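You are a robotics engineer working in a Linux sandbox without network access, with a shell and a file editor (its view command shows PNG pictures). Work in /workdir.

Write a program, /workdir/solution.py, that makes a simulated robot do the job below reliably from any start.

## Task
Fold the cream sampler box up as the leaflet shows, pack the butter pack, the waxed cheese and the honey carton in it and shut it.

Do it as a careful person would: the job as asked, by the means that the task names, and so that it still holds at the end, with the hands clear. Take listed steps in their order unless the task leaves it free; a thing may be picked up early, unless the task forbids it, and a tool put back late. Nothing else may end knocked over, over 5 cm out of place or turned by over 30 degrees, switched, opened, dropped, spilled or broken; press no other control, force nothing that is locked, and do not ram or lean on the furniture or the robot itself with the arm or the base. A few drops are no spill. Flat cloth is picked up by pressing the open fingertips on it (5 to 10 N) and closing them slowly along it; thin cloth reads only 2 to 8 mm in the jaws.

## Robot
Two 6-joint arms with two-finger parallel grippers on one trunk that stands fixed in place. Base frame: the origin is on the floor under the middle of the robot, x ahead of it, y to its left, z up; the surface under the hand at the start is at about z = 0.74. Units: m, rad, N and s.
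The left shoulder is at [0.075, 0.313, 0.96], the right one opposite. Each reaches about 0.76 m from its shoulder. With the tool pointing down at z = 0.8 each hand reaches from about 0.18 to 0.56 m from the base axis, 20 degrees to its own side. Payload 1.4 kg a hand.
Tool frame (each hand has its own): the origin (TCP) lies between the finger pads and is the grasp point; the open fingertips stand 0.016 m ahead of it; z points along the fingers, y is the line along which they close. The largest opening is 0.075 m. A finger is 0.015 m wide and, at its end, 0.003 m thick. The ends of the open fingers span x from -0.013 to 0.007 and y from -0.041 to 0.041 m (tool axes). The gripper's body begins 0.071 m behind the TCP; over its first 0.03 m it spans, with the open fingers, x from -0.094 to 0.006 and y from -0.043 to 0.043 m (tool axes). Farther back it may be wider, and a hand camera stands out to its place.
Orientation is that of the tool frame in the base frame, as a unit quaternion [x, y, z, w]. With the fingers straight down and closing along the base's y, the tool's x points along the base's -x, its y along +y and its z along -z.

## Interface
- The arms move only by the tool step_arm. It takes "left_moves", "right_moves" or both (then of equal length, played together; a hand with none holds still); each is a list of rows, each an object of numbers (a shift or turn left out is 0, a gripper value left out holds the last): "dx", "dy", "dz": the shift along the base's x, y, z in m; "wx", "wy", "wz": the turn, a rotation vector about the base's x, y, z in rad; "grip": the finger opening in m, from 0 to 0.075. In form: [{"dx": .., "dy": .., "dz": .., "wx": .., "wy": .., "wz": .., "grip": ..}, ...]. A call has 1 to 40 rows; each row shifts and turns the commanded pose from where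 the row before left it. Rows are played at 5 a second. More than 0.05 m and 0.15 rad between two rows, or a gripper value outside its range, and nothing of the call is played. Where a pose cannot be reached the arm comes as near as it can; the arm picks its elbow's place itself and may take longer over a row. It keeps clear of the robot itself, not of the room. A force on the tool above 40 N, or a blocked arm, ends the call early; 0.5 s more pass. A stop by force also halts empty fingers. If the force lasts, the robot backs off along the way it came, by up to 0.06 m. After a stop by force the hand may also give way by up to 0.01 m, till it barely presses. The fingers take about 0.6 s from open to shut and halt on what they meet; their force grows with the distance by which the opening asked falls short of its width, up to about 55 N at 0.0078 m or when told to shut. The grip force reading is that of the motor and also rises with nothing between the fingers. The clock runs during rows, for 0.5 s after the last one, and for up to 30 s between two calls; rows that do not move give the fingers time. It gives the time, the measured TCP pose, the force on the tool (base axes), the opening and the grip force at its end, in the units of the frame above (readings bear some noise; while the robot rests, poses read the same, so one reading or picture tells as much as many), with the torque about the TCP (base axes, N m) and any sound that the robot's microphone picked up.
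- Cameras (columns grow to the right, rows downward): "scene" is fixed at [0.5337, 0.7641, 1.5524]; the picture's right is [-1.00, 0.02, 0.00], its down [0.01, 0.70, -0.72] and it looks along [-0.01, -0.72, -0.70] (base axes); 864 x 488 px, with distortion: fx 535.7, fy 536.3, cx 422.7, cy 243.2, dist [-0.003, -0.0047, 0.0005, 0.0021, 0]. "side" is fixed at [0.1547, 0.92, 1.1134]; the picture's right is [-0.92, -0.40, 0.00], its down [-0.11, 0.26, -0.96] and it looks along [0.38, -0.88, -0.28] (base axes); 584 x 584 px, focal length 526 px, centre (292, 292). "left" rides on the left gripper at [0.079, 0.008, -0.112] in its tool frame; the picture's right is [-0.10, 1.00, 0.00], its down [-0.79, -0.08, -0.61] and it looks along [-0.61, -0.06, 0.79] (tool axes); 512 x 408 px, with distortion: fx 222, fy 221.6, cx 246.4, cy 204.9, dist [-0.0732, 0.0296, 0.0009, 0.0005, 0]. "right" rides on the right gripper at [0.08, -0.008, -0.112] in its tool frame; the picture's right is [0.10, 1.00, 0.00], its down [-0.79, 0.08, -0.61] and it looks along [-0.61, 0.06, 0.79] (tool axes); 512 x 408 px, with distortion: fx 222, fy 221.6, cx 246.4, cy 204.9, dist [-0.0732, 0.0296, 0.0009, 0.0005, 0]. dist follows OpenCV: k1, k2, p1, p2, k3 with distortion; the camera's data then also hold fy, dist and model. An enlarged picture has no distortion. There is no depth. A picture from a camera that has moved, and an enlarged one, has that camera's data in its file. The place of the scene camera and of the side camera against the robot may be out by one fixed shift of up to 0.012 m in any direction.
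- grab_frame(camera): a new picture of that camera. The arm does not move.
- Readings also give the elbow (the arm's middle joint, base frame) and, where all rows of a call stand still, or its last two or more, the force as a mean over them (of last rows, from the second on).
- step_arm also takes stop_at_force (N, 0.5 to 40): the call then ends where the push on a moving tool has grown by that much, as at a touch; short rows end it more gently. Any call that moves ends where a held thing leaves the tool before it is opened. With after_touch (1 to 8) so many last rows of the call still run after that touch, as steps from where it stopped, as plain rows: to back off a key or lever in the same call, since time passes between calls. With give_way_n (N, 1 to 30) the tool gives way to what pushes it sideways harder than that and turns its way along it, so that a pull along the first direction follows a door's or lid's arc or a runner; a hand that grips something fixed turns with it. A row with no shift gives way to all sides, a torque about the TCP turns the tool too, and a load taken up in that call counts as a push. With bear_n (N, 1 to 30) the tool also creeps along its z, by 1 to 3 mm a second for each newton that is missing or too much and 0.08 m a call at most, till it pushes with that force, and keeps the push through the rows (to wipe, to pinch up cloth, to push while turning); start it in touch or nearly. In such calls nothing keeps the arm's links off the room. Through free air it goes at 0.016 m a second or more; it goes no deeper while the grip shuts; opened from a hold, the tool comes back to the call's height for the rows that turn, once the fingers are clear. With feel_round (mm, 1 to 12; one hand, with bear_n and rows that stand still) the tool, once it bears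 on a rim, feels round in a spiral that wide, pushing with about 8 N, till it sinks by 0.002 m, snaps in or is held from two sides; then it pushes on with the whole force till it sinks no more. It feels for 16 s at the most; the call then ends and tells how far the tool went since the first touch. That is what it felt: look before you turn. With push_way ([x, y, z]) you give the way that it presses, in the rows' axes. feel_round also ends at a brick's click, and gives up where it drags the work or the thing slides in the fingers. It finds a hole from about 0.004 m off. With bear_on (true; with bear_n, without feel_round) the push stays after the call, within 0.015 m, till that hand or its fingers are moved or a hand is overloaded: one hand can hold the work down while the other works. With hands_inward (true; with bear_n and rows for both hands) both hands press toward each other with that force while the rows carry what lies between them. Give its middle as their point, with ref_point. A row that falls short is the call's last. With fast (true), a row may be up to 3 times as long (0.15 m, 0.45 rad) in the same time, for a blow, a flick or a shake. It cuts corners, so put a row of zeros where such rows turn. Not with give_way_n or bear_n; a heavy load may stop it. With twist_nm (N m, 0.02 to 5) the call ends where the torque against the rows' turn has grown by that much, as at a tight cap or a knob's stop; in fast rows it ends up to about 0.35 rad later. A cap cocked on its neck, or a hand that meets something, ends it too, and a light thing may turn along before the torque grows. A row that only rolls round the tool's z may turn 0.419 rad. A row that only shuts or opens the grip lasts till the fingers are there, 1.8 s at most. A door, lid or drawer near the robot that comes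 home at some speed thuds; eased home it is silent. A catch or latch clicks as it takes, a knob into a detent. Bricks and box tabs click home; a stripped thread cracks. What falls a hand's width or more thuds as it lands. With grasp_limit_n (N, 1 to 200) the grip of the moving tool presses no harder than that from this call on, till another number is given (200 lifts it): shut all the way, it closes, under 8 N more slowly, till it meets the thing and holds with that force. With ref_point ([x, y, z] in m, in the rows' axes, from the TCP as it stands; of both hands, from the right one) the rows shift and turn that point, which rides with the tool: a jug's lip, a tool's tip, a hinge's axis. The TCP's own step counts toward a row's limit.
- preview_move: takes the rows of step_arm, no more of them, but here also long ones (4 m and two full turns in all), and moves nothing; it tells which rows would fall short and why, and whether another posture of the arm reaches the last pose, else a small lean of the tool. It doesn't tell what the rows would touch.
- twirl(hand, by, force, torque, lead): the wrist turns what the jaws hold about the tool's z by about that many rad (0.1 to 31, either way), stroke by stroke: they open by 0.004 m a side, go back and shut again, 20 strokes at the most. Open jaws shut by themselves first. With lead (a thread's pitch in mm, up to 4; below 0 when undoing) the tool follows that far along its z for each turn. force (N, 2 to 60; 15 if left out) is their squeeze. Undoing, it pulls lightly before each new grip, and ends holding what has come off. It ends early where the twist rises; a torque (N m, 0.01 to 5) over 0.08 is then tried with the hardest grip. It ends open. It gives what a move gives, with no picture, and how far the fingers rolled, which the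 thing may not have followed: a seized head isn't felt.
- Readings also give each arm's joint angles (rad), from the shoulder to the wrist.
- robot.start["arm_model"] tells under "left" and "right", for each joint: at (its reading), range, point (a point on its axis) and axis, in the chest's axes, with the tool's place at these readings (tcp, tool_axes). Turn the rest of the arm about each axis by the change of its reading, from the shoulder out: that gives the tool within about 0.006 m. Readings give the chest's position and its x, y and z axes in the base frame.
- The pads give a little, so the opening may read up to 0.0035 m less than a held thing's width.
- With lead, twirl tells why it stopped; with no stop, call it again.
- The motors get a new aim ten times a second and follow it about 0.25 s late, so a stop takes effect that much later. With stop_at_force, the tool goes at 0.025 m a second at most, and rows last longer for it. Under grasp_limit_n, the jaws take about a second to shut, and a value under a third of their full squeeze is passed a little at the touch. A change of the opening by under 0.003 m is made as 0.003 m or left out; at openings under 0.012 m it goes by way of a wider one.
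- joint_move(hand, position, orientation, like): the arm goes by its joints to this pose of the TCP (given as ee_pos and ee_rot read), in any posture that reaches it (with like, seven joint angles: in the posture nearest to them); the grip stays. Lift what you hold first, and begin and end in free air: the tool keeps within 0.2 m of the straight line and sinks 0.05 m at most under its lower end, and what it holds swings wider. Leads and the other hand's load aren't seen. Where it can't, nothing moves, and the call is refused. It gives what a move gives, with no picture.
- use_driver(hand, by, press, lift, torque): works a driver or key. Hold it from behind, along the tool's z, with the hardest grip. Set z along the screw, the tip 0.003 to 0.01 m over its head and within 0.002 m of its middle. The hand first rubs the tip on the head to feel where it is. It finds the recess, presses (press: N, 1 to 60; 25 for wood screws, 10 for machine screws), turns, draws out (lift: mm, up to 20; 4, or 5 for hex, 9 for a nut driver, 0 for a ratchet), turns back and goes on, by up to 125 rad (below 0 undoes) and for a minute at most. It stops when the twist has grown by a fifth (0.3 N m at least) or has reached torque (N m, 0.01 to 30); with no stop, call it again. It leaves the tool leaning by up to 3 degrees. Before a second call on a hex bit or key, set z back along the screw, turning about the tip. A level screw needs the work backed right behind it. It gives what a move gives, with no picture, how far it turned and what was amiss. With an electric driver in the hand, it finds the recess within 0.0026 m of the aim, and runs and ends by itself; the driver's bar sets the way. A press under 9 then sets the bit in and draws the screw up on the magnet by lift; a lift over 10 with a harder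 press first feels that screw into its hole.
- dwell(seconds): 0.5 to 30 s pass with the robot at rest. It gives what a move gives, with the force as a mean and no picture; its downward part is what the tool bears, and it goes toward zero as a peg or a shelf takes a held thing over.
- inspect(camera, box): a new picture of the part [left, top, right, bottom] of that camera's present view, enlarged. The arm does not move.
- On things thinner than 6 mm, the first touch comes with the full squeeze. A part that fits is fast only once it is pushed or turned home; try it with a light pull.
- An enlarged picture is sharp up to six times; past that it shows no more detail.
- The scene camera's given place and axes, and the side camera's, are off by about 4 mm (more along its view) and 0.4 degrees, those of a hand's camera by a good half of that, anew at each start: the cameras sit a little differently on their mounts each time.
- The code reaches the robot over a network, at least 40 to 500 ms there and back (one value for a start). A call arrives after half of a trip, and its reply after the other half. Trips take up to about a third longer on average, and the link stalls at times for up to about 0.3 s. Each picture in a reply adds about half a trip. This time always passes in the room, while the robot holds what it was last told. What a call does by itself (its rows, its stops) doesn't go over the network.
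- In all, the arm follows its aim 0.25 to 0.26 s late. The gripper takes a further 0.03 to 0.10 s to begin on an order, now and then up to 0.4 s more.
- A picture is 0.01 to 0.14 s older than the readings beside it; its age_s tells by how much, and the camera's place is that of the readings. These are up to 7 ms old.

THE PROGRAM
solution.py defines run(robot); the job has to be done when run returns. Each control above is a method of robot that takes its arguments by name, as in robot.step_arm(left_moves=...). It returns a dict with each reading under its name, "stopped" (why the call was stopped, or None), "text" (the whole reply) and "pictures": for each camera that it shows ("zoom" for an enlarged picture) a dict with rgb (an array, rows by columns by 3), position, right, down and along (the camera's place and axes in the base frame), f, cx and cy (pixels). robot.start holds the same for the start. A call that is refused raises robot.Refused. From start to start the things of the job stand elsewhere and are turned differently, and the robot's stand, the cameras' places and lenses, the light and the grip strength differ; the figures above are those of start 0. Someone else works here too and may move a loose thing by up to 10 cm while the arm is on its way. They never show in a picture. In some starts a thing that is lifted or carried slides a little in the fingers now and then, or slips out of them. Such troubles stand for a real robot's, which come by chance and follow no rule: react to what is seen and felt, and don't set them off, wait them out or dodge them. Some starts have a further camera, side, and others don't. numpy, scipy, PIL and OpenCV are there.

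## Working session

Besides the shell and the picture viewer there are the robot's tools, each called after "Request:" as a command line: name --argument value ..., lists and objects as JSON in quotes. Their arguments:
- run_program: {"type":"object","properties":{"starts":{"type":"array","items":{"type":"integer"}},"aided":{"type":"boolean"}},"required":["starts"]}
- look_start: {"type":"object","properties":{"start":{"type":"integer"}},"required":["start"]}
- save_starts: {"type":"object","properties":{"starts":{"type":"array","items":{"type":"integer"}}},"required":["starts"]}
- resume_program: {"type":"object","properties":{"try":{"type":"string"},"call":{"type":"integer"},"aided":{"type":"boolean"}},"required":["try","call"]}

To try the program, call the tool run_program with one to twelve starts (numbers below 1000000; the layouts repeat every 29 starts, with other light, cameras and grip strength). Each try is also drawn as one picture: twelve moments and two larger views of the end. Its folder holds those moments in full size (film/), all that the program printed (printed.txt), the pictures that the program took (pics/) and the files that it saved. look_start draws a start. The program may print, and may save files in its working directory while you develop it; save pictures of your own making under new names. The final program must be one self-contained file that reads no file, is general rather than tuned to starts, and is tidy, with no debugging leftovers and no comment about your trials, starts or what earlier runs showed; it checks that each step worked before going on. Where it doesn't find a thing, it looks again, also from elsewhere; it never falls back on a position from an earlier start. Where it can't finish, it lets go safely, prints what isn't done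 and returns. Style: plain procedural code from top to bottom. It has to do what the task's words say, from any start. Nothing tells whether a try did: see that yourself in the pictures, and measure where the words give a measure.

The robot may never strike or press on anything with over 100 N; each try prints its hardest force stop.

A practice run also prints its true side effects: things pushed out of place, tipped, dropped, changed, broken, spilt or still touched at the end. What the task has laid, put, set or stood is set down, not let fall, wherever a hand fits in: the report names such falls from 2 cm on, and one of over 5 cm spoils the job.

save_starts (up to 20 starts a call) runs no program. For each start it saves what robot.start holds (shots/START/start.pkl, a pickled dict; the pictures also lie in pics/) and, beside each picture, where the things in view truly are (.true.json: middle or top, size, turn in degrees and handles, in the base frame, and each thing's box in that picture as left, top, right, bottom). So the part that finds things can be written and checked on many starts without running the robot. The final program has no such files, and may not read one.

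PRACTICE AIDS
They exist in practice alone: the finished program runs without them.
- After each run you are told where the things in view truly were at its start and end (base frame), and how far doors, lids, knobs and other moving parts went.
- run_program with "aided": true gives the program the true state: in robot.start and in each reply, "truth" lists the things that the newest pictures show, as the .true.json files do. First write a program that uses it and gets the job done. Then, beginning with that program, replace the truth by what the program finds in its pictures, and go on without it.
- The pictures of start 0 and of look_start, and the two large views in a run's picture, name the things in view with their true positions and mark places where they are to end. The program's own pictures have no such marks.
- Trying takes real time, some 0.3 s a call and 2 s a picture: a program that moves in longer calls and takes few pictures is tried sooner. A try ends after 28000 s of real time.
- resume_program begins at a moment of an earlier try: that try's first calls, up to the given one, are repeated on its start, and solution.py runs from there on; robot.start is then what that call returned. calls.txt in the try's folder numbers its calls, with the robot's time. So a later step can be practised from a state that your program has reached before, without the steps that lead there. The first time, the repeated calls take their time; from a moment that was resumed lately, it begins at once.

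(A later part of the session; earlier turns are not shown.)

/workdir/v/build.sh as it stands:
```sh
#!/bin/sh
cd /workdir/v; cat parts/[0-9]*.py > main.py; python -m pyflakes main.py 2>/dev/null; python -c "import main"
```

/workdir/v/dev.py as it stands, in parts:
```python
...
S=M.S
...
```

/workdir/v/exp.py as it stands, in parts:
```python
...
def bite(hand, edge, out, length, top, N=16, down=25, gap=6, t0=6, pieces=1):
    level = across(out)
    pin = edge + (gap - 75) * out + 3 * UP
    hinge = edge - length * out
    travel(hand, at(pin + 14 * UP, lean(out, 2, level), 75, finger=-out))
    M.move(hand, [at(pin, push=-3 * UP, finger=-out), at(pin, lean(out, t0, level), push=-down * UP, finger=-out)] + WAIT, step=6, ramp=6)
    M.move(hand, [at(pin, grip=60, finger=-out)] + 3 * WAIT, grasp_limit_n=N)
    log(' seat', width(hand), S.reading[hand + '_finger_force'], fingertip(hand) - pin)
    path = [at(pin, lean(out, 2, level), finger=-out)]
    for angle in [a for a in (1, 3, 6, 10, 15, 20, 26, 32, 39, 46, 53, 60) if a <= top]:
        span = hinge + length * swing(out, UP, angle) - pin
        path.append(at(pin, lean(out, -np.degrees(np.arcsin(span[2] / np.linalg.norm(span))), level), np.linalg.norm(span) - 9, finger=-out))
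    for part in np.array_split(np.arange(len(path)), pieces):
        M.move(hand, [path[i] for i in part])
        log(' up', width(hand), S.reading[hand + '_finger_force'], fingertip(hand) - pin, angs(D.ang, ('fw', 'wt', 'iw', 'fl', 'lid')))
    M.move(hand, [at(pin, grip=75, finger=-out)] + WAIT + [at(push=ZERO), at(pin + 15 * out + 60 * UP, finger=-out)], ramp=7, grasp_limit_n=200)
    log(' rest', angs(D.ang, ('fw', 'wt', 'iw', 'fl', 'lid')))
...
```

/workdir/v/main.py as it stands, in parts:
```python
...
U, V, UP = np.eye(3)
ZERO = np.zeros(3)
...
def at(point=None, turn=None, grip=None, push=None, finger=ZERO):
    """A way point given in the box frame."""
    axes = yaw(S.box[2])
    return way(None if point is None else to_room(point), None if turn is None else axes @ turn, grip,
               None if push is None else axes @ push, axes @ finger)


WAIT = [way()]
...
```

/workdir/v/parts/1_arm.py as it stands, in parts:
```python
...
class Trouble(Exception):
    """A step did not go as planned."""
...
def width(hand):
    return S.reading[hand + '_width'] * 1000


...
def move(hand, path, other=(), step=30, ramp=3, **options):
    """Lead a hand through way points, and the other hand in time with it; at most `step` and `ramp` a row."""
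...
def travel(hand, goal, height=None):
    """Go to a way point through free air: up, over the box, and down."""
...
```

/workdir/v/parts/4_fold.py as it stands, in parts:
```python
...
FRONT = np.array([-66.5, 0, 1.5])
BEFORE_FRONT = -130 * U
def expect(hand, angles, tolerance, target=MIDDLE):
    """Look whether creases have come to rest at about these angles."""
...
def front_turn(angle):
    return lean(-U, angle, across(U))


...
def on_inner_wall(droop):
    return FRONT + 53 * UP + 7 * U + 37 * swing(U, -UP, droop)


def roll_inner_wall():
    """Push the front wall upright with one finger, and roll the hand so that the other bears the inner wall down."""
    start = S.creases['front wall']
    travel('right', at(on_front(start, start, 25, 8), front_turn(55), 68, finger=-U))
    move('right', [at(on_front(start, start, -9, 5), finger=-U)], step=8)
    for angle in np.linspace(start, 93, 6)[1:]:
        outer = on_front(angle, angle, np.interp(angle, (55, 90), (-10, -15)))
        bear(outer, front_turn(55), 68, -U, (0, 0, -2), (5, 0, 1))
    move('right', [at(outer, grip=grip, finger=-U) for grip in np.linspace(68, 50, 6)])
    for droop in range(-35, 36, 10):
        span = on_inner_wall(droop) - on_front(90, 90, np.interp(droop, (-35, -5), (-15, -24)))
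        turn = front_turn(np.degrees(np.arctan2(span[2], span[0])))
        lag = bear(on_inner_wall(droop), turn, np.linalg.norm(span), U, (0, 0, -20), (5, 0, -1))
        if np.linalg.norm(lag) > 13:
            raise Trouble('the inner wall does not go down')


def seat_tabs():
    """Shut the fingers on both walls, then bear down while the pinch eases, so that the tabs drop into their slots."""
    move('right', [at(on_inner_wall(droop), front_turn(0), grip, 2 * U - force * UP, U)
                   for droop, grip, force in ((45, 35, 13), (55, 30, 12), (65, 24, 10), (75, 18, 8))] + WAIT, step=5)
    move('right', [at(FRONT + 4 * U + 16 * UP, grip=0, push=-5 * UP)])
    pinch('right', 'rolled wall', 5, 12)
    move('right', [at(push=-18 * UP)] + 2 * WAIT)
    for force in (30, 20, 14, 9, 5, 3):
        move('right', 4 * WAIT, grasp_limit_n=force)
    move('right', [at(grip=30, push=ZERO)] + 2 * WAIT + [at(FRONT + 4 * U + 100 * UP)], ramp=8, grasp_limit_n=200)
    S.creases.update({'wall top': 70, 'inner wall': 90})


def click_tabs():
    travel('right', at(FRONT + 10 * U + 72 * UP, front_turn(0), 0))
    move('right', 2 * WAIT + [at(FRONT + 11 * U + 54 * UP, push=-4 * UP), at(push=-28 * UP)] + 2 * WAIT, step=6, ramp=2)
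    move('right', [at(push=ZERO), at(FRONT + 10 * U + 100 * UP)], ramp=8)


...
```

View /workdir/runs/094_start0/film.png

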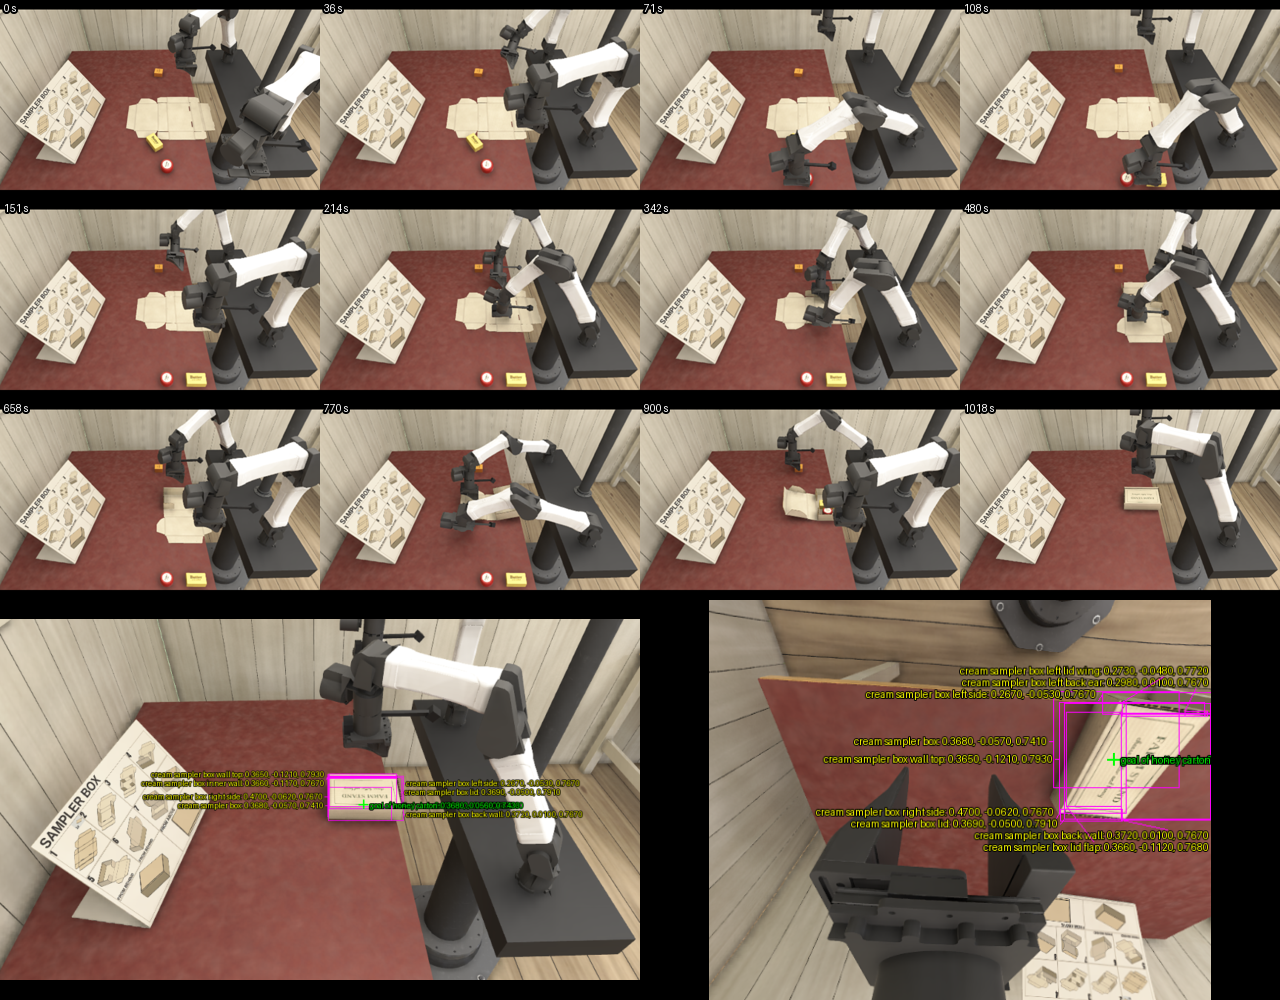

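```bash
cd /workdir; python v/sh.py 094_start8 t 376 404 | cut -c1-150; echo; python v/sh.py 094_start13 t 54 75 | cut -c1-190; python v/sh.py 094_start13 t 494 504| cut -c1-150; echo;  python v/sh.py 094_start4 t 50 56 | cut -c1-170
```

```text
# 094_start8
376 bear:1051 R[-29.3 1.4 76.2] e[0.2 -1.4 -0.5] F[-2.6 1.3 -2.1] w53.3 box [1.2 -2.1] 1 Rfe=90 fw=86 Lfe=95
377 bear:1051 R[-25.8 1.3 73.6] e[-0.2 -1.3 -3.5] F[-3.1 -0.8 0.7] w53.3 box [1.2 -2.1] 1 Rfe=92 fw=88 Lfe=98
378 bear:1051 R[-22. 1.4 70.8] e[-1.8 -1.4 -6.7] F[-2.5 1.3 0.3] w53.3 box [1.2 -2.1] 1 Rfe=96 fw=91 Lfe=101
379 bear:1051 R[-23.5 0.9 67.3] e[-0.3 -0.9 -3.2] F[-2.5 0.1 1.4] w53.3 box [1.2 -2.1] 1 Rfe=93 fw=87 Ls=83 wt=67 Lfe=97
380 bear:1051 R[-21.5 0.7 60.7] e[-1.1 -0.7 -3.] F[-2.3 0.6 1.6] w53.3 box [1.2 -2.1] 1 Ls=85 wt=74 iw=7
381 bear:1051 R[-21.6 0.7 54.1] e[-1.1 -0.7 -2.8] F[-4. 1.5 1.8] w48.0 box [1.2 -2.1] 1 Rfe=96 Rs=88 fw=90 Ls=87 wt=80
382 bear:1051 R[-21.7 0.7 49.3] e[-2.1 -0.7 -4.4] F[-2.6 1.8 2.1] w45.1 box [1.2 -2.1] 1 wt=84 iw=10
383 bear:1051 R[-21.8 0.2 47.2] e[-2. -0.2 -2.3] F[-1.7 -0.3 3.3] w45.1 box [1.2 -2.1] 1 Rs=89 Ls=89 wt=86 iw=11
384 bear:1051 R[-22.6 0.1 44.7] e[-1.1 -0.1 0.3] F[-0.5 -1.1 2.5] w45.1 box [1.2 -2.1] 1 Rfe=93 wt=91 Lfe=93
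385 bear:1051 R[-25.2 0.3 39.9] e[-0.8 -0.3 -1.] F[-2.1 1.1 4.5] w41.0 box [1.2 -2.1] 1 Rfe=91 wt=97 iw=13 Lfe=90
386 bear:1051 R[-28.2 0.4 36.5] e[-1. -0.4 -3.2] F[-1.5 2. 4.9] w37.2 box [1.2 -2.1] 1 iw=20
387 seat_tabs:1189 R[-45.6 0.3 15.9] e[-4.3 -0.3 2.9] F[-2.5 1.8 5.5] w19.7 box [1.2 -2.1] 1 wt=88 iw=75
388 seat_tabs:1191 R[-61.3 -1.3 15.3] e[-1.2 1.3 2.2] F[2.5 0.1 3.2] w8.6 box [1.2 -2.1] 1 wt=70 iw=110
389 pinch:991 R[-60.8 -0.5 15.2] e[-1.7 0.5 2.3] F[0.8 -2.5 3.3] w8.6 box [1.2 -2.1] 1
390 seat_tabs:1193 R[-60.2 -1.8 16.6] e[-2.3 1.8 0.9] F[1.4 -2.1 17.5] w8.6 box [1.2 -2.1] 1
391 seat_tabs:1195 R[-60.2 -1.8 16.5] e[-2.3 1.8 1.] F[1.2 -2.4 16.8] w8.6 box [1.2 -2.1] 1
392 seat_tabs:1195 R[-60.2 -1.8 16.5] e[-2.3 1.8 1.] F[0.7 -2.2 17.8] w8.6 box [1.2 -2.1] 1
393 seat_tabs:1195 R[-60.3 -1.8 16.5] e[-2.2 1.8 1.] F[0.9 -1.5 16.9] w8.6 box [1.2 -2.1] 1
394 seat_tabs:1195 R[-60.3 -1.8 16.5] e[-2.2 1.8 1.] F[0.7 -2.1 16.9] w8.6 box [1.2 -2.1] 1
395 seat_tabs:1195 R[-60.3 -1.8 16.5] e[-2.2 1.8 1.] F[1. -2.3 17.9] w8.6 box [1.2 -2.1] 1
396 seat_tabs:1195 R[-60.3 -1.8 16.5] e[-2.2 1.8 1.] F[1.2 -1.9 17.1] w8.6 box [1.2 -2.1] 1
397 seat_tabs:1196 R[-62.4 -0. 100.8] e[-0.1 0. 0.7] F[-0. 0.2 -0.4] w30.0 box [1.2 -2.1] 1
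398 stand_by:310 L[379.2 83.9 226.4] e[3.3 0.1 3.6] F[-0.5 -0.2 -0.1] w0.0 box [0.2 -2.2] 1 iw=109
399 watch_box:900 R[-180. 18.1 250.] e[-0.8 -0.1 -0.] F[0. -3. 1.4] w0.0 box [0.2 -2.2] 1
400 watch_box:900 R[-180.9 18.2 250.1] e[0.2 -0.2 -0.1] F[0.1 -0.6 0.2] w0.0 box [0.2 -2.2] 1
402 click_tabs:1201 R[-56.4 -0.6 76.8] e[-0.1 0.6 -3.3] F[-0.6 -0.9 1.6] w0.0 box [-0.6 -3.7] 1
403 click_tabs:1202 R[-56.8 -1.1 54.4] e[1.3 1.1 1.1] F[0.1 0.1 27.6] w0.0 box [-0.6 -3.7] 1
404 click_tabs:1203 R[-56.4 0.3 100.6] e[-0.1 -0.3 0.9] F[-1.2 3.2 -0.6] w0.0 box [-0.6 -3.7] 1

# 094_start13
54 hover_over:824 L[215.4 246.9 69.5] e[1.7 -1.5 0.5] F[-5.8 2.9 0.] w72.9 box [0. 0.] 0
56 hover_over:823 L[227.3 237.3 74.4] e[-1.6 -0.4 -4.4] F[-4.6 1.9 0.5] w72.9 box [0. 0.] 0
57 hover_over:824 L[227.2 236.8 74.6] e[-1.4 0.1 -4.6] F[0.4 -0.8 0.6] w72.9 box [0. 0.] 0
59 fetch:836 L[226.2 236.9 10.4] e[0.3 -0.3 -0.4] F[0.9 -0.7 0.4] w72.9 box [0. 0.] 0
60 fetch:838 L[225.8 236.4 10.5] e[0.7 0.1 -0.5] F[-8.4 4.7 -0.3] w46.4 box [0. 0.] 0
62 let_go:330 L[210.9 338.9 24.9] e[-1. 0. -0.2] F[0.1 0.1 -0.5] w46.4 but[544 105 16 -46 0] box [0. 0.] 0
63 let_go:335 L[203. 341.4 117.2] e[-0.9 -1.2 2.8] F[-0.7 -0. -2.1] w46.4 box [0. 0.] 0
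64 let_go:330 R[-4.2 -188.3 231.7] e[-0. 0.2 0.1] F[0. -0.4 -0.3] w0.0 box [0. 0.] 0
67 hover_over:823 L[222.2 239. 65.5] e[4.3 -2.5 4.5] F[-0.1 0.3 -1.2] w74.9 box [0. 0.] 0
68 hover_over:824 L[220.6 239.3 63.8] e[5.9 -2.8 6.2] F[-4.5 2. -1.3] w74.9 box [0. 0.] 0
70 hover_over:823 L[232. 267.7 70.9] e[0.2 0.8 -0.9] F[6.2 -3. -0.9] w74.9 box [0. 0.] 0
71 hover_over:824 L[232.3 268.8 70.] e[-0.1 -0.3 0.] F[0.6 -0.1 -0.4] w74.9 box [0. 0.] 0
73 fetch:836 L[235.4 268.3 12.4] e[0.1 1.1 -2.4] F[-4.4 0.9 0.4] w74.9 box [0. 0.] 0
74 fetch:838 L[234.1 267.5 10.] e[1.5 1.8 -0.] F[-9.5 3.8 -0.2] w46.4 but[542 102 16 -47 0] box [0. 0.] 0
75 fetch:845 L[155.3 575.1 16.4] e[2.8 2. 5.6] F[-1.9 -0.9 -1.8] w46.4 but[482 411 23 -2 1] box [0. 0.] 0
# 094_start13
494 pack:1330 L[2. 56. 16.6] e[1. -2. -3.6] F[-1.5 1.4 1.2] w54.2 wax[332 43 19 116 0] box [-2.1 -0.6] 0
495 put_down:854 L[1. 57. 79.5] e[2. -3. 3.5] F[-0.1 -0.1 -2.4] w70.2 box [-2.1 -0.6] 0
496 watch_box:900 L[-20. 50.2 249.5] e[0.4 -0.1 0.5] F[2.1 -1.8 0.4] w0.0 box [-2.1 -0.6] 0
497 watch_box:900 L[-20.1 50.2 249.4] e[0.5 -0.1 0.6] F[2. -1.6 0.1] w0.0 box [-2.1 -0.6] 0
499 watch_box:900 L[-20.1 51.3 249.3] e[0.7 -1.1 0.7] F[0.4 0.1 0.6] w0.0 box [-2.5 0.2] 0
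500 watch_box:900 L[-20.1 51.3 249.3] e[0.7 -1.1 0.7] F[0.1 -0.3 -0.3] w0.0 box [-2.5 0.2] 0
502 stand_by:310 L[-34.3 345.6 230.5] e[-0.2 0.1 -0.5] F[1.9 0.1 1.2] w0.0 box [-2.5 0.3] 0
503 let_go:330 L[-34.3 345.6 230.5] e[-0.2 0.1 -0.5] F[1.4 0.8 -0.6] w0.0 box [-2.5 0.3] 0
504 let_go:330 R[-43.1 -335.1 228.8] e[-0.9 1. 1.2] F[1.1 -0.1 0.4] w0.0 box [-2.5 0.3] 0

# 094_start4
50 put_down:854 L[-287.9 449.3 76.9] e[0.7 1.1 3.1] F[-0.7 -0.4 -1.7] w67.4 box [0. 0.] 0
51 hover_over:823 L[1.2 234.1 72.6] e[0.8 -1. -2.6] F[-5.1 0.7 0.7] w73.5 box [0. 0.] 0
52 hover_over:824 L[1.4 234.4 72.8] e[0.7 -1.3 -2.8] F[-0.2 0.8 0.6] w73.5 box [0. 0.] 0
54 fetch:836 L[8. 231.8 13.1] e[-1.5 0.1 -3.1] F[1.5 0.2 0.6] w73.5 but[566 129 16 105 0] box [0. 0.] 0
55 fetch:838 L[6.4 231.8 9.6] e[0.1 0.1 0.4] F[-0.6 -0. -0.7] w0.0 box [0. 0.] 0
56 let_go:330 R[-15.5 -257.7 231.1] e[0. -1.7 -1.1] F[-0.2 -0.1 -0.2] w0.0 box [0. 0.] 0
```

```bash
cd /workdir; python - <<'E'
p='v/parts/4_fold.py'; s=open(p).read()
a=s.index('def seat_tabs'); b=s.index('def click_tabs')
s=s[:a]+'''def seat_tabs():
    """Pinch both walls, harder and then lighter, and bear down, so that the tabs creep to their slots and drop in."""
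    move('right', [at(FRONT + 4 * U + 17 * UP, push=-2 * UP)], step=8)
    for force in (7, 10, 13, 16, 20, 26, 40, 26, 20, 14, 9, 5):
        if S.heard.count('click') < 2:
            move('right', [at(grip=0)] + 2 * WAIT + [at(push=-min(1.4 * force, 20) * UP)] + 2 * WAIT, grasp_limit_n=force)
    move('right', [at(grip=30, push=ZERO)] + 2 * WAIT + [at(FRONT + 4 * U + 100 * UP)], ramp=8, grasp_limit_n=200)
    S.creases.update({'wall top': 70, 'inner wall': 90})


'''+s[b:]
s=s.replace("""            raise Trouble('the inner wall does not go down')
""","""            raise Trouble('the inner wall does not go down')
    move('right', [at(on_inner_wall(droop), front_turn(0), grip, 2 * U - force * UP, U)
                   for droop, grip, force in ((45, 35, 13), (55, 30, 12), (65, 24, 10), (75, 18, 8))] + WAIT, step=5)
""")
s=s.replace("""        roll_inner_wall()
        seat_tabs()
        expect('right', {'front wall': 89}, 11, BEFORE_FRONT)
    click_tabs()
""","""        roll_inner_wall()
    else:
        travel('right', at(FRONT + 6 * U + 65 * UP, front_turn(0), 34))
    seat_tabs()
    expect('right', {'front wall': 89}, 11, BEFORE_FRONT)
    click_tabs()
""")
open(p,'w').write(s)
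p='v/dev.py'; s=open(p).read()
s=s.replace("""w{M.width(h):.1f}\"""","""w{M.width(h):.1f}\"+(f"/{S.reading[h+'_finger_force']:.0f}N" if M.width(h)>1 and S.reading[h+'_finger_force']>2 else '')""")
open(p,'w').write(s)
E
sh v/build.sh; cat > solution.py <<'E'
import sys; sys.path.insert(0,'/workdir/v')
import dev
def run(robot): dev.run(robot,last=11)
E
python v/sh.py 094_start3 t 246 258 | cut -c1-150;  python v/sh.py 094_start3 t 264 270 | cut -c1-150; python v/sh.py 094_start3 t 294 304 | cut -c1-150; grep -A12 "== 8 " runs/094_start3/log.txt | cut -c1-140;  python v/sh.py 094_start13 t 258 263 | cut -c1-150
```

```text
# 094_start3
246 stand_by:310 R[-290.4 67.6 232.2] e[-0.6 -0.6 -2.2] F[0. -0.5 0.] w0.0 box [-1. -2.1] 0
247 watch_box:900 L[105.1 20.2 248.1] e[-2.4 0.5 1.9] F[1.4 1.1 -1.4] w0.0 box [-1. -2.1] 0
248 watch_box:900 L[105.1 20.2 248.1] e[-2.4 0.5 1.9] F[0.4 2.1 -1.] w0.0 box [-1. -2.1] 0
250 hold_down:999 L[133.9 -1.4 16.1] e[1.1 1.4 -1.1] F[0.4 0. 1.9] w0.0 box [0.1 -2.6] 0
251 hold_down:1000 L[137.7 1. 2.4] e[-2.7 -1. 0.6] F[0.7 3.3 15.5] w0.0 box [0.1 -2.6] 0
252 twist_ear:1090 R[-85.6 101. 84.4] e[-0.4 1.1 -4.3] F[1.1 -1. 1.7] w50.0 box [0.1 -2.6] 0
253 twist_ear:1091 R[-84.1 106. 42.6] e[-2. -14.3 -11.3] F[-1. 4.9 14.9] w50.2 box [0.1 -2.6] 0 tilt1 Ls=58
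254 twist_ear:1092 R[-86.4 96. 33.6] e[0.3 -8. -3.8] F[-0.3 2.2 1.4] w0.0 box [0.1 -2.6] 0 Lfe=-9 Ls=66
255 pinch:991 R[-85.2 93.4 33.7] e[-0.9 -5.4 -3.9] F[-0.1 -0.3 0.6] w0.0 box [0.1 -2.6] 0
256 let_go:330 R[-85.2 93.3 33.6] e[-0.9 -5.3 -3.8] F[0.2 0.4 1.1] w0.0 box [0.1 -2.6] 0
257 let_go:335 R[-86.7 95.8 120.7] e[0.6 -2.5 -0.7] F[0.4 0.9 -1.] w0.0 box [0.1 -2.6] 0
258 let_go:330 L[136.6 2.7 3.2] e[-1.6 -2.7 -0.2] F[0.9 0.9 1.1] w0.0 box [0.1 -2.6] 0
# 094_start3
265 hold_down:999 L[135.7 -2.6 18.7] e[-0.7 2.6 -3.7] F[-0.9 0.3 2.4] w0.0 box [0.3 -2.5] 0
266 hold_down:1000 L[138.4 0.3 2.6] e[-3.4 -0.3 0.4] F[-0.5 -0.4 15.4] w0.0 box [0.3 -2.5] 0
267 twist_ear:1090 R[-82.6 102.3 85.1] e[-0. -0. -2.5] F[-0.7 -0. 0.8] w49.8 box [0.3 -2.5] 0
268 twist_ear:1091 R[-81.2 91. 35.7] e[-1.5 0.9 -2.1] F[0.4 0.8 1.] w49.8 box [0.3 -2.5] 0
269 twist_ear:1092 R[-82.5 84. 30.2] e[-0.2 0.1 -0.1] F[-1. 3.4 0.2] w0.0 box [0.3 -2.5] 0
270 pinch:991 R[-82.6 84. 30.3] e[-0.1 -0. -0.2] F[-0.5 1.4 0.6] w0.0 box [0.3 -2.5] 0
# 094_start3
295 hold_down:999 L[133.8 -0.6 16.2] e[1.2 0.6 -1.2] F[-1.3 -1.8 -0.2] w0.0 box [0.3 -2.7] 0
296 hold_down:1000 L[138. 2.1 2.4] e[-3. -2.1 0.6] F[-1. 1. 15.4] w0.0 box [0.3 -2.7] 0
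297 twist_ear:1090 R[-90.3 123.3 76.] e[-0.3 1.9 -1.7] F[0.5 0.3 2.1] w50.0 box [0.3 -2.7] 0
298 twist_ear:1091 R[-91.9 115.1 26.8] e[1.3 -0.2 -1.4] F[-1.2 1.1 1.6] w50.0 box [0.3 -2.7] 0
299 twist_ear:1092 R[-93.5 100.3 31.2] e[2.9 8. -3.2] F[-4.7 1.1 2.4] w2.1 box [1.3 -3.7] 1 Lfe=3 Ls=88
300 pinch:991 R[-93.6 100.2 31.3] e[2.9 8.1 -3.3] F[-3.8 0.2 3.2] w2.1 box [1.3 -2.7] 1
301 twist_ear:1094 R[-33.3 85.3 33.1] e[-5.4 4.6 -3.5] F[-0.1 0.3 1.5] w2.1 box [1.3 -2.7] 0 Lfe=148 Ls=84
302 twist_ear:1095 R[-67.5 80.7 88.1] e[2.1 0.6 2.5] F[-0.8 0.4 -2.] w25.2 box [1.3 -2.7] 0 Lfe=80
303 stand_by:310 L[388.7 78.1 226.8] e[1.8 0.5 3.2] F[-0.7 0.3 -0.5] w0.0 box [0.3 -2.7] 0
304 watch_box:900 R[2.1 19.5 251.2] e[0.5 -0.5 -1.2] F[-3.4 5.7 -3.6] w0.0 box [0.3 -2.7] 0
== 8 turning the box ok n=245 t=536 cpu=0 [371. -47.  89.] Rfe=-9 Lfe=-12 Rs=86 Ls=75 Rbe=96 Lbe=95 
  249 box l ok 0.91/303 [360.6 -51.  448.8] err [-2.6 -0.1 -0.4] Lfe=35/-12 Rfe=-1/-9
  255 !! fold_front_ear: the ear is not in the fingers
  264 box l ok 0.91/304 [360.7 -51.2 448.8] err [-2.5 -0.2 -0.4] Lfe=45/-9 Rfe=-1/-9
  270 !! fold_front_ear: the ear is not in the fingers
  279 box l ok 0.90/301 [361.4 -51.7 448.8] err [-1.9 -0.8 -0.3] Lfe=47/-10 Rfe=-1/-9
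  285 !! fold_front_ear: the ear is not in the fingers
  294 box l ok 0.93/329 [360.5 -52.1 448.8] err [-2.7 -0.2 -0.3] Lfe=-9/-10 Rfe=-1/-9
  306 box r ok 0.92/286 [362.6 -52.2 449.2] err [-0.6 -0.3  0. ] Lfe=78/80 Rfe=-2/-9
== 9 the left front ear ok n=306 t=656 cpu=2 [371. -48.  89.] Rfe=-9 Lfe=80 Rs=86 Ls=84 Rbe=96 Lbe=95 
  310 box l ok 0.97/327 [361.8 -52.2 449. ] err [-1.4 -0.3 -0.1] Rfe=-8/-9
  322 box r ok 0.97/297 [361.2 -51.  449.4] err [-2.   0.9  0.3] Rfe=83/81
== 10 the right front ear ok n=322 t=696 cpu=1 [371. -48.  89.] Rfe=81 Lfe=80 Rs=85 Ls=84 Rbe=96 Lbe=95 
# 094_start13
258 hold_down:999 L[134.1 -0.8 16.7] e[0.9 0.8 -1.7] F[-0. 0.6 1.6] w0.0 box [-0.6 -0.] 0
259 hold_down:1000 L[138.3 0.7 0.9] e[-3.3 -0.7 2.1] F[-0.3 -0. 12.6] w0.0 box [-0.6 -0.] 0
260 twist_ear:1090 R[-84.3 101.2 81.8] e[-2.2 1.2 -1.8] F[-1.8 -1.3 2.] w49.9 box [-0.6 -0.] 0
261 twist_ear:1091 R[-82.9 115.1 35.] e[-3.5 -23. -3.9] F[1.3 3.9 5.8] w50.3 box [-0.6 -0.] 0 Ls=41 Lfe=-3
262 twist_ear:1092 R[-85.3 96.3 30.8] e[-1.1 -7.7 -1.1] F[-0.9 -0.6 -1.6] w0.0 box [0.4 -2.] 1 Ls=61 Lfe=-6
263 pinch:991 R[-85.1 92.1 30.4] e[-1.3 -3.5 -0.6] F[-1. 0.3 0.4] w0.0 box [0.4 -2.] 1
```

Request:
resume_program --try "094_start8" --call 330 --aided true

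```text
start 8: the program ran to its end; ended at 909 s after 144 calls; force stops 0; side effects: none; picture: runs/095_start8/film.png
truly, at the start (base frame, m): cream sampler box middle [0.524, -0.144, 0.741], turned 155.0 degrees; butter pack middle [0.513, 0.126, 0.756], turned -111.0 degrees; cream sampler box inside top [0.524, -0.146, 0.743], turned 155.0 degrees; waxed cheese middle [0.416, 0.193, 0.756], turned 99.0 degrees; honey carton middle [0.545, -0.493, 0.756], turned -52.0 degrees; cream sampler box right lid wing middle [0.342, -0.26, 0.741], turned to 0.0 degrees (shut 90.0, open 0.0); cream sampler box right back ear middle [0.37, -0.173, 0.741], turned to 0.0 degrees (shut 90.0, open 0.0); cream sampler box lid middle [0.448, -0.306, 0.741], turned to -0.0 degrees (shut 90.0, open 0.0); cream sampler box lid flap middle [0.414, -0.381, 0.741], turned to 0.0 degrees (shut 90.0, open 0.0); cream sampler box back wall middle [0.485, -0.228, 0.741], turned to -0.0 degrees (shut 90.0, open 0.0); cream sampler box right front ear middle [0.448, -0.006, 0.741], turned to -0.0 degrees (shut 90.0, open 0.0); cream sampler box right side middle [0.409, -0.09, 0.741], turned to 0.0 degrees (shut 90.0, open 0.0); cream sampler box left lid wing middle [0.552, -0.358, 0.741], turned to 0.0 degrees (shut 90.0, open 0.0); cream sampler box left back ear middle [0.601, -0.281, 0.741], turned to 0.0 degrees (shut 90.0, open 0.0); cream sampler box front wall middle [0.563, -0.06, 0.741], turned to -0.0 degrees (shut 90.0, open 0.0); cream sampler box left side middle [0.64, -0.198, 0.741], turned to 0.0 degrees (shut 90.0, open 0.0)
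truly, at the end (base frame, m): cream sampler box middle [0.352, -0.046, 0.742], turned -2.0 degrees; butter pack middle [0.525, 0.421, 0.756], turned 179.0 degrees; cream sampler box inside top [0.352, -0.045, 0.743], turned -2.0 degrees; waxed cheese middle [0.417, 0.421, 0.756], turned 99.0 degrees; honey carton middle [0.296, 0.18, 0.759], turned -77.0 degrees; cream sampler box wall top middle [0.35, -0.11, 0.792], turned to 94.5 degrees (shut 90.0, open 0.0); cream sampler box inner wall middle [0.35, -0.106, 0.767], turned to 84.7 degrees (shut 90.0, open 0.0); cream sampler box front wall middle [0.35, -0.113, 0.767], turned to 89.5 degrees (shut 90.0, open 0.0); cream sampler box left front ear middle [0.278, -0.107, 0.767], turned to 89.6 degrees (shut 90.0, open 0.0); cream sampler box right front ear middle [0.422, -0.112, 0.767], turned to 89.6 degrees (shut 90.0, open 0.0); cream sampler box left side middle [0.251, -0.043, 0.767], turned to 89.8 degrees (shut 90.0, open 0.0); cream sampler box right side middle [0.454, -0.05, 0.767], turned to 89.8 degrees (shut 90.0, open 0.0); cream sampler box left back ear middle [0.281, 0.017, 0.767], turned to 94.5 degrees (shut 90.0, open 0.0); cream sampler box right back ear middle [0.427, 0.012, 0.767], turned to 94.7 degrees (shut 90.0, open 0.0); cream sampler box back wall middle [0.355, 0.046, 0.742], turned to 0.0 degrees (shut 90.0, open 0.0); cream sampler box lid middle [0.358, 0.133, 0.742], turned to -0.0 degrees (shut 90.0, open 0.0)
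truly, parts that move: cream sampler box right lid wing turns from 90 (shut) to 0 (open) degrees: 0 at the start, 0 to 0.2 on the way, 0.1 at the end; cream sampler box right back ear turns from 90 (shut) to 0 (open) degrees: 0 at the start, -17.1 to 172.1 on the way, 94.7 at the end; cream sampler box lid turns from 90 (shut) to 0 (open) degrees: -0 at the start, -0.1 to 7.7 on the way, -0 at the end; cream sampler box lid flap turns from 90 (shut) to 0 (open) degrees: 0 at the start, 0 to 0.2 on the way, 0.1 at the end; cream sampler box back wall turns from 90 (shut) to 0 (open) degrees: -0 at the start, -10.6 to 0.4 on the way, 0 at the end; cream sampler box right front ear turns from 90 (shut) to 0 (open) degrees: -0 at the start, -17.2 to 149.3 on the way, 89.6 at the end; cream sampler box right side turns from 90 (shut) to 0 (open) degrees: 0 at the start, -0.1 to 142.3 on the way, 89.8 at the end; cream sampler box left lid wing turns from 90 (shut) to 0 (open) degrees: 0 at the start, 0 to 0.3 on the way, 0.2 at the end
```

```bash
cd /workdir; python v/sh.py - s; python v/sh.py - t seat_tabs click_tabs | cut -c1-130
```

```text
# 095_start8
  412 !! fold_front: the front wall stands at 51 degrees
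  449 * roll_inner_wall:1185 stopped stopped in row 11 (right hand): the held thing left the tool; the commanded pose is now the measured one
== 11 the front wall ok n=474 t=909 cpu=3 [352. -46.  88.] Rbe=95 Rfe=90 Rs=90 Lbe=94 fw=90 Ls=90 wt=94 iw=85 Lfe=90 
# 095_start8
395 seat_tabs:1191 R[-57.3 1. 16.8] e[-5.2 -1. 1.7] F[1.8 0.6 1.5] w19.4/17N box [0.7 -2.2] 1 wt=89 iw=74
396 seat_tabs:1194 R[-56.6 -0.1 17.6] e[-5.9 0.1 0.9] F[2.4 -0.9 9.1] w19.7/7N box [0.7 -2.2] 1
397 seat_tabs:1194 R[-56.5 -0.6 18.1] e[-6. 0.6 0.4] F[1. -0.9 12.4] w19.7/7N box [0.7 -2.2] 1
398 seat_tabs:1194 R[-56.2 -0.7 18.4] e[-6.3 0.7 0.1] F[0.1 0.6 16.5] w19.4/11N box [0.7 -2.2] 1
399 seat_tabs:1194 R[-56.1 -1. 18.6] e[-6.4 1. -0.1] F[1.2 -1.1 18.8] w19.2/17N box [0.7 -2.2] 1
400 seat_tabs:1194 R[-56.2 -1. 18.6] e[-6.3 1. -0.1] F[0.9 -1.1 18.7] w19.2/16N box [0.7 -2.2] 1
401 seat_tabs:1194 R[-56.2 -0.9 18.6] e[-6.3 0.9 -0.1] F[-0.2 0.1 20.] w19.0/21N box [0.7 -2.2] 1 iw=76
402 seat_tabs:1194 R[-56.4 -1.1 18.6] e[-6.1 1.1 -0.1] F[-0.6 0.2 20.2] w18.5/31N box [0.7 -2.2] 1 wt=86 iw=78
403 seat_tabs:1194 R[-56.5 -1.3 18.6] e[-6. 1.3 -0.1] F[-0.6 -0.2 18.9] w18.2/23N box [0.7 -2.2] 1
404 seat_tabs:1194 R[-56.6 -1.3 18.6] e[-5.9 1.3 -0.1] F[-0.9 1. 19.7] w18.0/22N box [0.7 -2.2] 1 iw=80
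405 seat_tabs:1194 R[-56.2 -0.7 18.5] e[-6.3 0.7 0.] F[-0.1 0.1 18.5] w18.2/12N box [0.7 -2.2] 1
406 seat_tabs:1194 R[-57. -0.5 17.7] e[-5.5 0.5 0.8] F[-0.4 0.7 11.3] w18.2/12N box [0.7 -2.2] 1 wt=84
407 seat_tabs:1194 R[-57.1 0.3 17.2] e[-5.4 -0.3 1.3] F[-0.6 1. 5.8] w18.5/7N box [0.7 -2.2] 1
408 seat_tabs:1195 R[-62.5 4.1 101.1] e[0. -4.1 0.4] F[-1.5 4. -0.5] w30.5 box [0.7 -2.2] 1 Rfe=84 Rs=85 fw=52 Ls=86 wt=65 iw=47 L
451 seat_tabs:1191 R[-59.7 1.3 7.5] e[-2.8 -1.3 11.] F[0.6 -1.4 -2.8] w16.6/11N box [-0.3 -2.5] 0
452 seat_tabs:1194 R[-59.3 -0.1 8.5] e[-3.2 0.1 10.] F[1.2 -1.5 4.7] w16.3/10N box [-0.3 -2.5] 0
453 seat_tabs:1194 R[-59.2 -0.7 8.8] e[-3.3 0.7 9.7] F[2.3 -0.5 9.7] w16.3/9N box [-0.3 -2.5] 0
454 seat_tabs:1194 R[-59.1 -1. 9.2] e[-3.4 1. 9.3] F[0.3 -1.5 12.8] w16.1/8N box [-0.3 -2.5] 0
455 seat_tabs:1194 R[-58.9 -1. 9.1] e[-3.6 1. 9.4] F[-0.7 1.3 14.6] w15.6/14N box [-0.3 -2.5] 0 iw=98
456 seat_tabs:1194 R[-58.8 0.2 9.] e[-3.7 -0.2 9.5] F[-1.5 2. 14.] w13.7/17N box [-0.3 -2.5] 0 wt=71 iw=102
457 seat_tabs:1194 R[-61.9 -0.7 8.8] e[-0.6 0.7 9.7] F[-1. 1.1 14.8] w8.6/30N box [-0.3 -2.5] 0 iw=109
458 seat_tabs:1194 R[-61.5 -0.4 8.8] e[-1. 0.4 9.7] F[0.7 -0.4 15.7] w8.6/35N box [-0.3 -2.5] 0
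459 seat_tabs:1194 R[-61.4 -0.3 8.8] e[-1.1 0.3 9.7] F[1.2 -1.7 14.2] w8.9/24N box [-0.3 -2.5] 0
460 seat_tabs:1194 R[-61.4 -0.3 8.7] e[-1.1 0.3 9.8] F[0. -1.5 15.3] w8.9/24N box [-0.3 -2.5] 0
461 seat_tabs:1194 R[-61.1 -0.2 7.7] e[-1.4 0.2 10.8] F[0.1 -0.3 11.4] w9.1/14N box [-0.3 -2.5] 0 wt=80 iw=101
462 seat_tabs:1194 R[-61.7 0.2 7.] e[-0.8 -0.2 11.5] F[-0.3 1. 7.3] w9.1/14N box [-0.3 -2.5] 0
463 seat_tabs:1195 R[-63. 2.2 99.4] e[0.5 -2.2 2.1] F[2.2 -1.4 -1.3] w29.5 box [-0.3 -2.5] 0 iw=99
472 click_tabs:1200 R[-57.7 -2.1 77.1] e[1.2 2.1 -3.6] F[0.4 -2.7 0.7] w0.0 box [-0.5 -3.5] 0
473 click_tabs:1201 R[-57.5 -1.3 53.8] e[2. 1.3 1.7] F[0.1 -0.1 27.7] w0.0 box [-0.5 -3.5] 0 wt=94 iw=85
474 click_tabs:1202 R[-56.7 -0.7 99.4] e[0.2 0.7 2.1] F[0. -0.1 -0.1] w0.0 box [-0.5 -3.5] 0
```

```bash
cd /workdir
for s in 0 2 3 4 13; do echo $s $(grep click runs/094_start$s/log.txt | head -1); grep "seat_tabs" runs/094_start$s/trace.txt | tail -9 | sed -E 's/seat_tabs:[0-9]+ //; s/ e\[[^]]*\]//; s/ box \[[^]]*\] -?[0-9]+//' | tr '\n' '|' | cut -c1-620; echo; done; ls runs/094_start3/pics | grep png | sed -n 24,34p | tr '\n' ' '
```

```text
0 346 NOTES.md pics runs shots solution.py start0 v w seat_tabs:1196 heard click, click
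337 R[-60.8   0.2  15.3] F[-0.5  3.1  3. ] w8.7 wt=70 iw=110|339 R[-60.   -1.2  15.7] F[ 1.2  0.2 15.7] w8.5 |340 R[-60.   -1.3  15.7] F[ 0.4 -0.9 16. ] w8.5 |341 R[-60.   -1.3  15.6] F[ 0.1 -0.1 16.3] w8.5 |342 R[-60.1  -1.3  15.6] F[ 0.8  0.2 15.7] w8.5 |343 R[-60.1  -1.3  15.6] F[ 1.4 -0.1 16.8] w8.5 |344 R[-60.1  -1.3  15.6] F[ 0.2  0.  16.2] w8.7 |345 R[-60.1  -1.3  15.6] F[ 1.  -0.4 17.5] w8.7 |346 R[-65.    1.6  98.6] F[-2.9  2.7 -1.5] w29.8 wt=80 iw=99|

2 445 NOTES.md pics runs shots solution.py start0 v w seat_tabs:1196 heard click, click
436 R[-61.   -0.6  13.9] F[-0.2  0.4  3.9] w8.7 wt=70 iw=110|438 R[-60.2  -1.6  14.5] F[ 1.  -3.  16.5] w8.6 |439 R[-60.2  -1.6  14.4] F[ 1.7 -2.4 17.5] w8.6 |440 R[-60.2  -1.6  14.4] F[ 1.3 -2.1 17.5] w8.6 |441 R[-60.2  -1.6  14.4] F[ 1.2 -1.8 16.3] w8.6 |442 R[-60.2  -1.6  14.4] F[ 1.  -2.5 16.3] w8.6 |443 R[-60.3  -1.6  14.4] F[ 1.8 -2.5 16.6] w8.6 |444 R[-60.3  -1.6  14.4] F[ 1.7 -2.4 16.1] w8.6 |445 R[-65.4   2.2  98.3] F[-0.2  1.6 -2. ] w30.1 wt=80 iw=99|

3 387 NOTES.md pics runs shots solution.py start0 v w seat_tabs:1195 heard click, click
381 R[-58.8  -0.9  17.7] F[-0.5 -0.1  5.1] w13.0 iw=102 wt=71|383 R[-60.6  -2.2  17.7] F[ 1.2 -3.2 17.7] w8.4 |384 R[-60.6  -2.1  17.7] F[ 0.2 -2.6 16.9] w8.6 |385 R[-60.6  -2.   17.5] F[ 0.8 -0.8 15.9] w8.8 |386 R[-61.2  -2.5  17.3] F[ 0.6 -1.2 14.4] w9.0 iw=108 wt=72|387 R[-61.2  -2.2  16.5] F[ 0.  -1.6 16.2] w9.2 iw=100 wt=80|388 R[-61.3  -2.5   9.7] F[-0.   0.4  9.9] w9.5 iw=98 wt=82|389 R[-61.3  -2.5   9.2] F[-0.6 -0.4  9.6] w9.5 |390 R[-64.1   0.1 100.5] F[-0.1  0.8 -1.4] w30.4 |

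4 345 NOTES.md pics runs shots solution.py start0 v w seat_tabs:1195 heard click, click
339 R[-61.5  -1.3  15.7] F[ 1.4 -4.2  5.2] w8.6 wt=70 iw=110|341 R[-60.   -1.3  15.5] F[ 0.5 -1.4 17.4] w8.6 |342 R[-59.9  -1.3  15.4] F[ 0.7 -1.7 16.7] w8.6 |343 R[-60.1  -1.4  15.3] F[ 0.6 -0.7 15.8] w8.7 |344 R[-60.2  -1.2  15. ] F[ 2.  -2.6 16.2] w8.9 wt=76 iw=104|345 R[-60.4  -1.3  14.1] F[-1.2  0.7 14.6] w9.1 wt=80 iw=100|346 R[-60.3  -2.3   6.1] F[ 1.1 -1.1  8.6] w9.3 wt=82 iw=98|347 R[-60.5  -2.3   5.3] F[0.4 0.5 8.4] w9.3 |348 R[-63.1   0.8  96.7] F[-2.2  2.7 -0.7] w30.4 |

13 374 NOTES.md pics runs shots solution.py start0 v w click_tabs:1202 heard click, click
359 R[-61.1  -0.1  14.7] F[1.1 0.8 4.1] w8.6 wt=70 iw=110|361 R[-60.2  -1.1  15.6] F[-0.2  0.4 16.7] w8.6 |362 R[-60.2  -1.1  15.6] F[-0.2 -0.1 16.6] w8.6 |363 R[-60.3  -1.1  15.6] F[ 0.3 -0.1 17.1] w8.6 |364 R[-60.3  -1.1  15.6] F[ 0.1 -0.5 16.9] w8.6 |365 R[-60.3  -1.1  15.6] F[-0.2  0.7 17.5] w8.6 |366 R[-60.3  -1.1  15.6] F[ 0.  -0.6 17. ] w8.6 |367 R[-60.3  -1.1  15.5] F[ 0.6  0.8 17.1] w8.6 |368 R[-63.1   2.1  98.2] F[ 1.3 -4.1 -1.1] w29.6 wt=79 iw=100|

126_right.png 129_right.png 133_right.png 136_right.png 141_left.png 145_left.png 148_left.png 161_left.png 189_right.png 192_right.png 205_right.png 
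```

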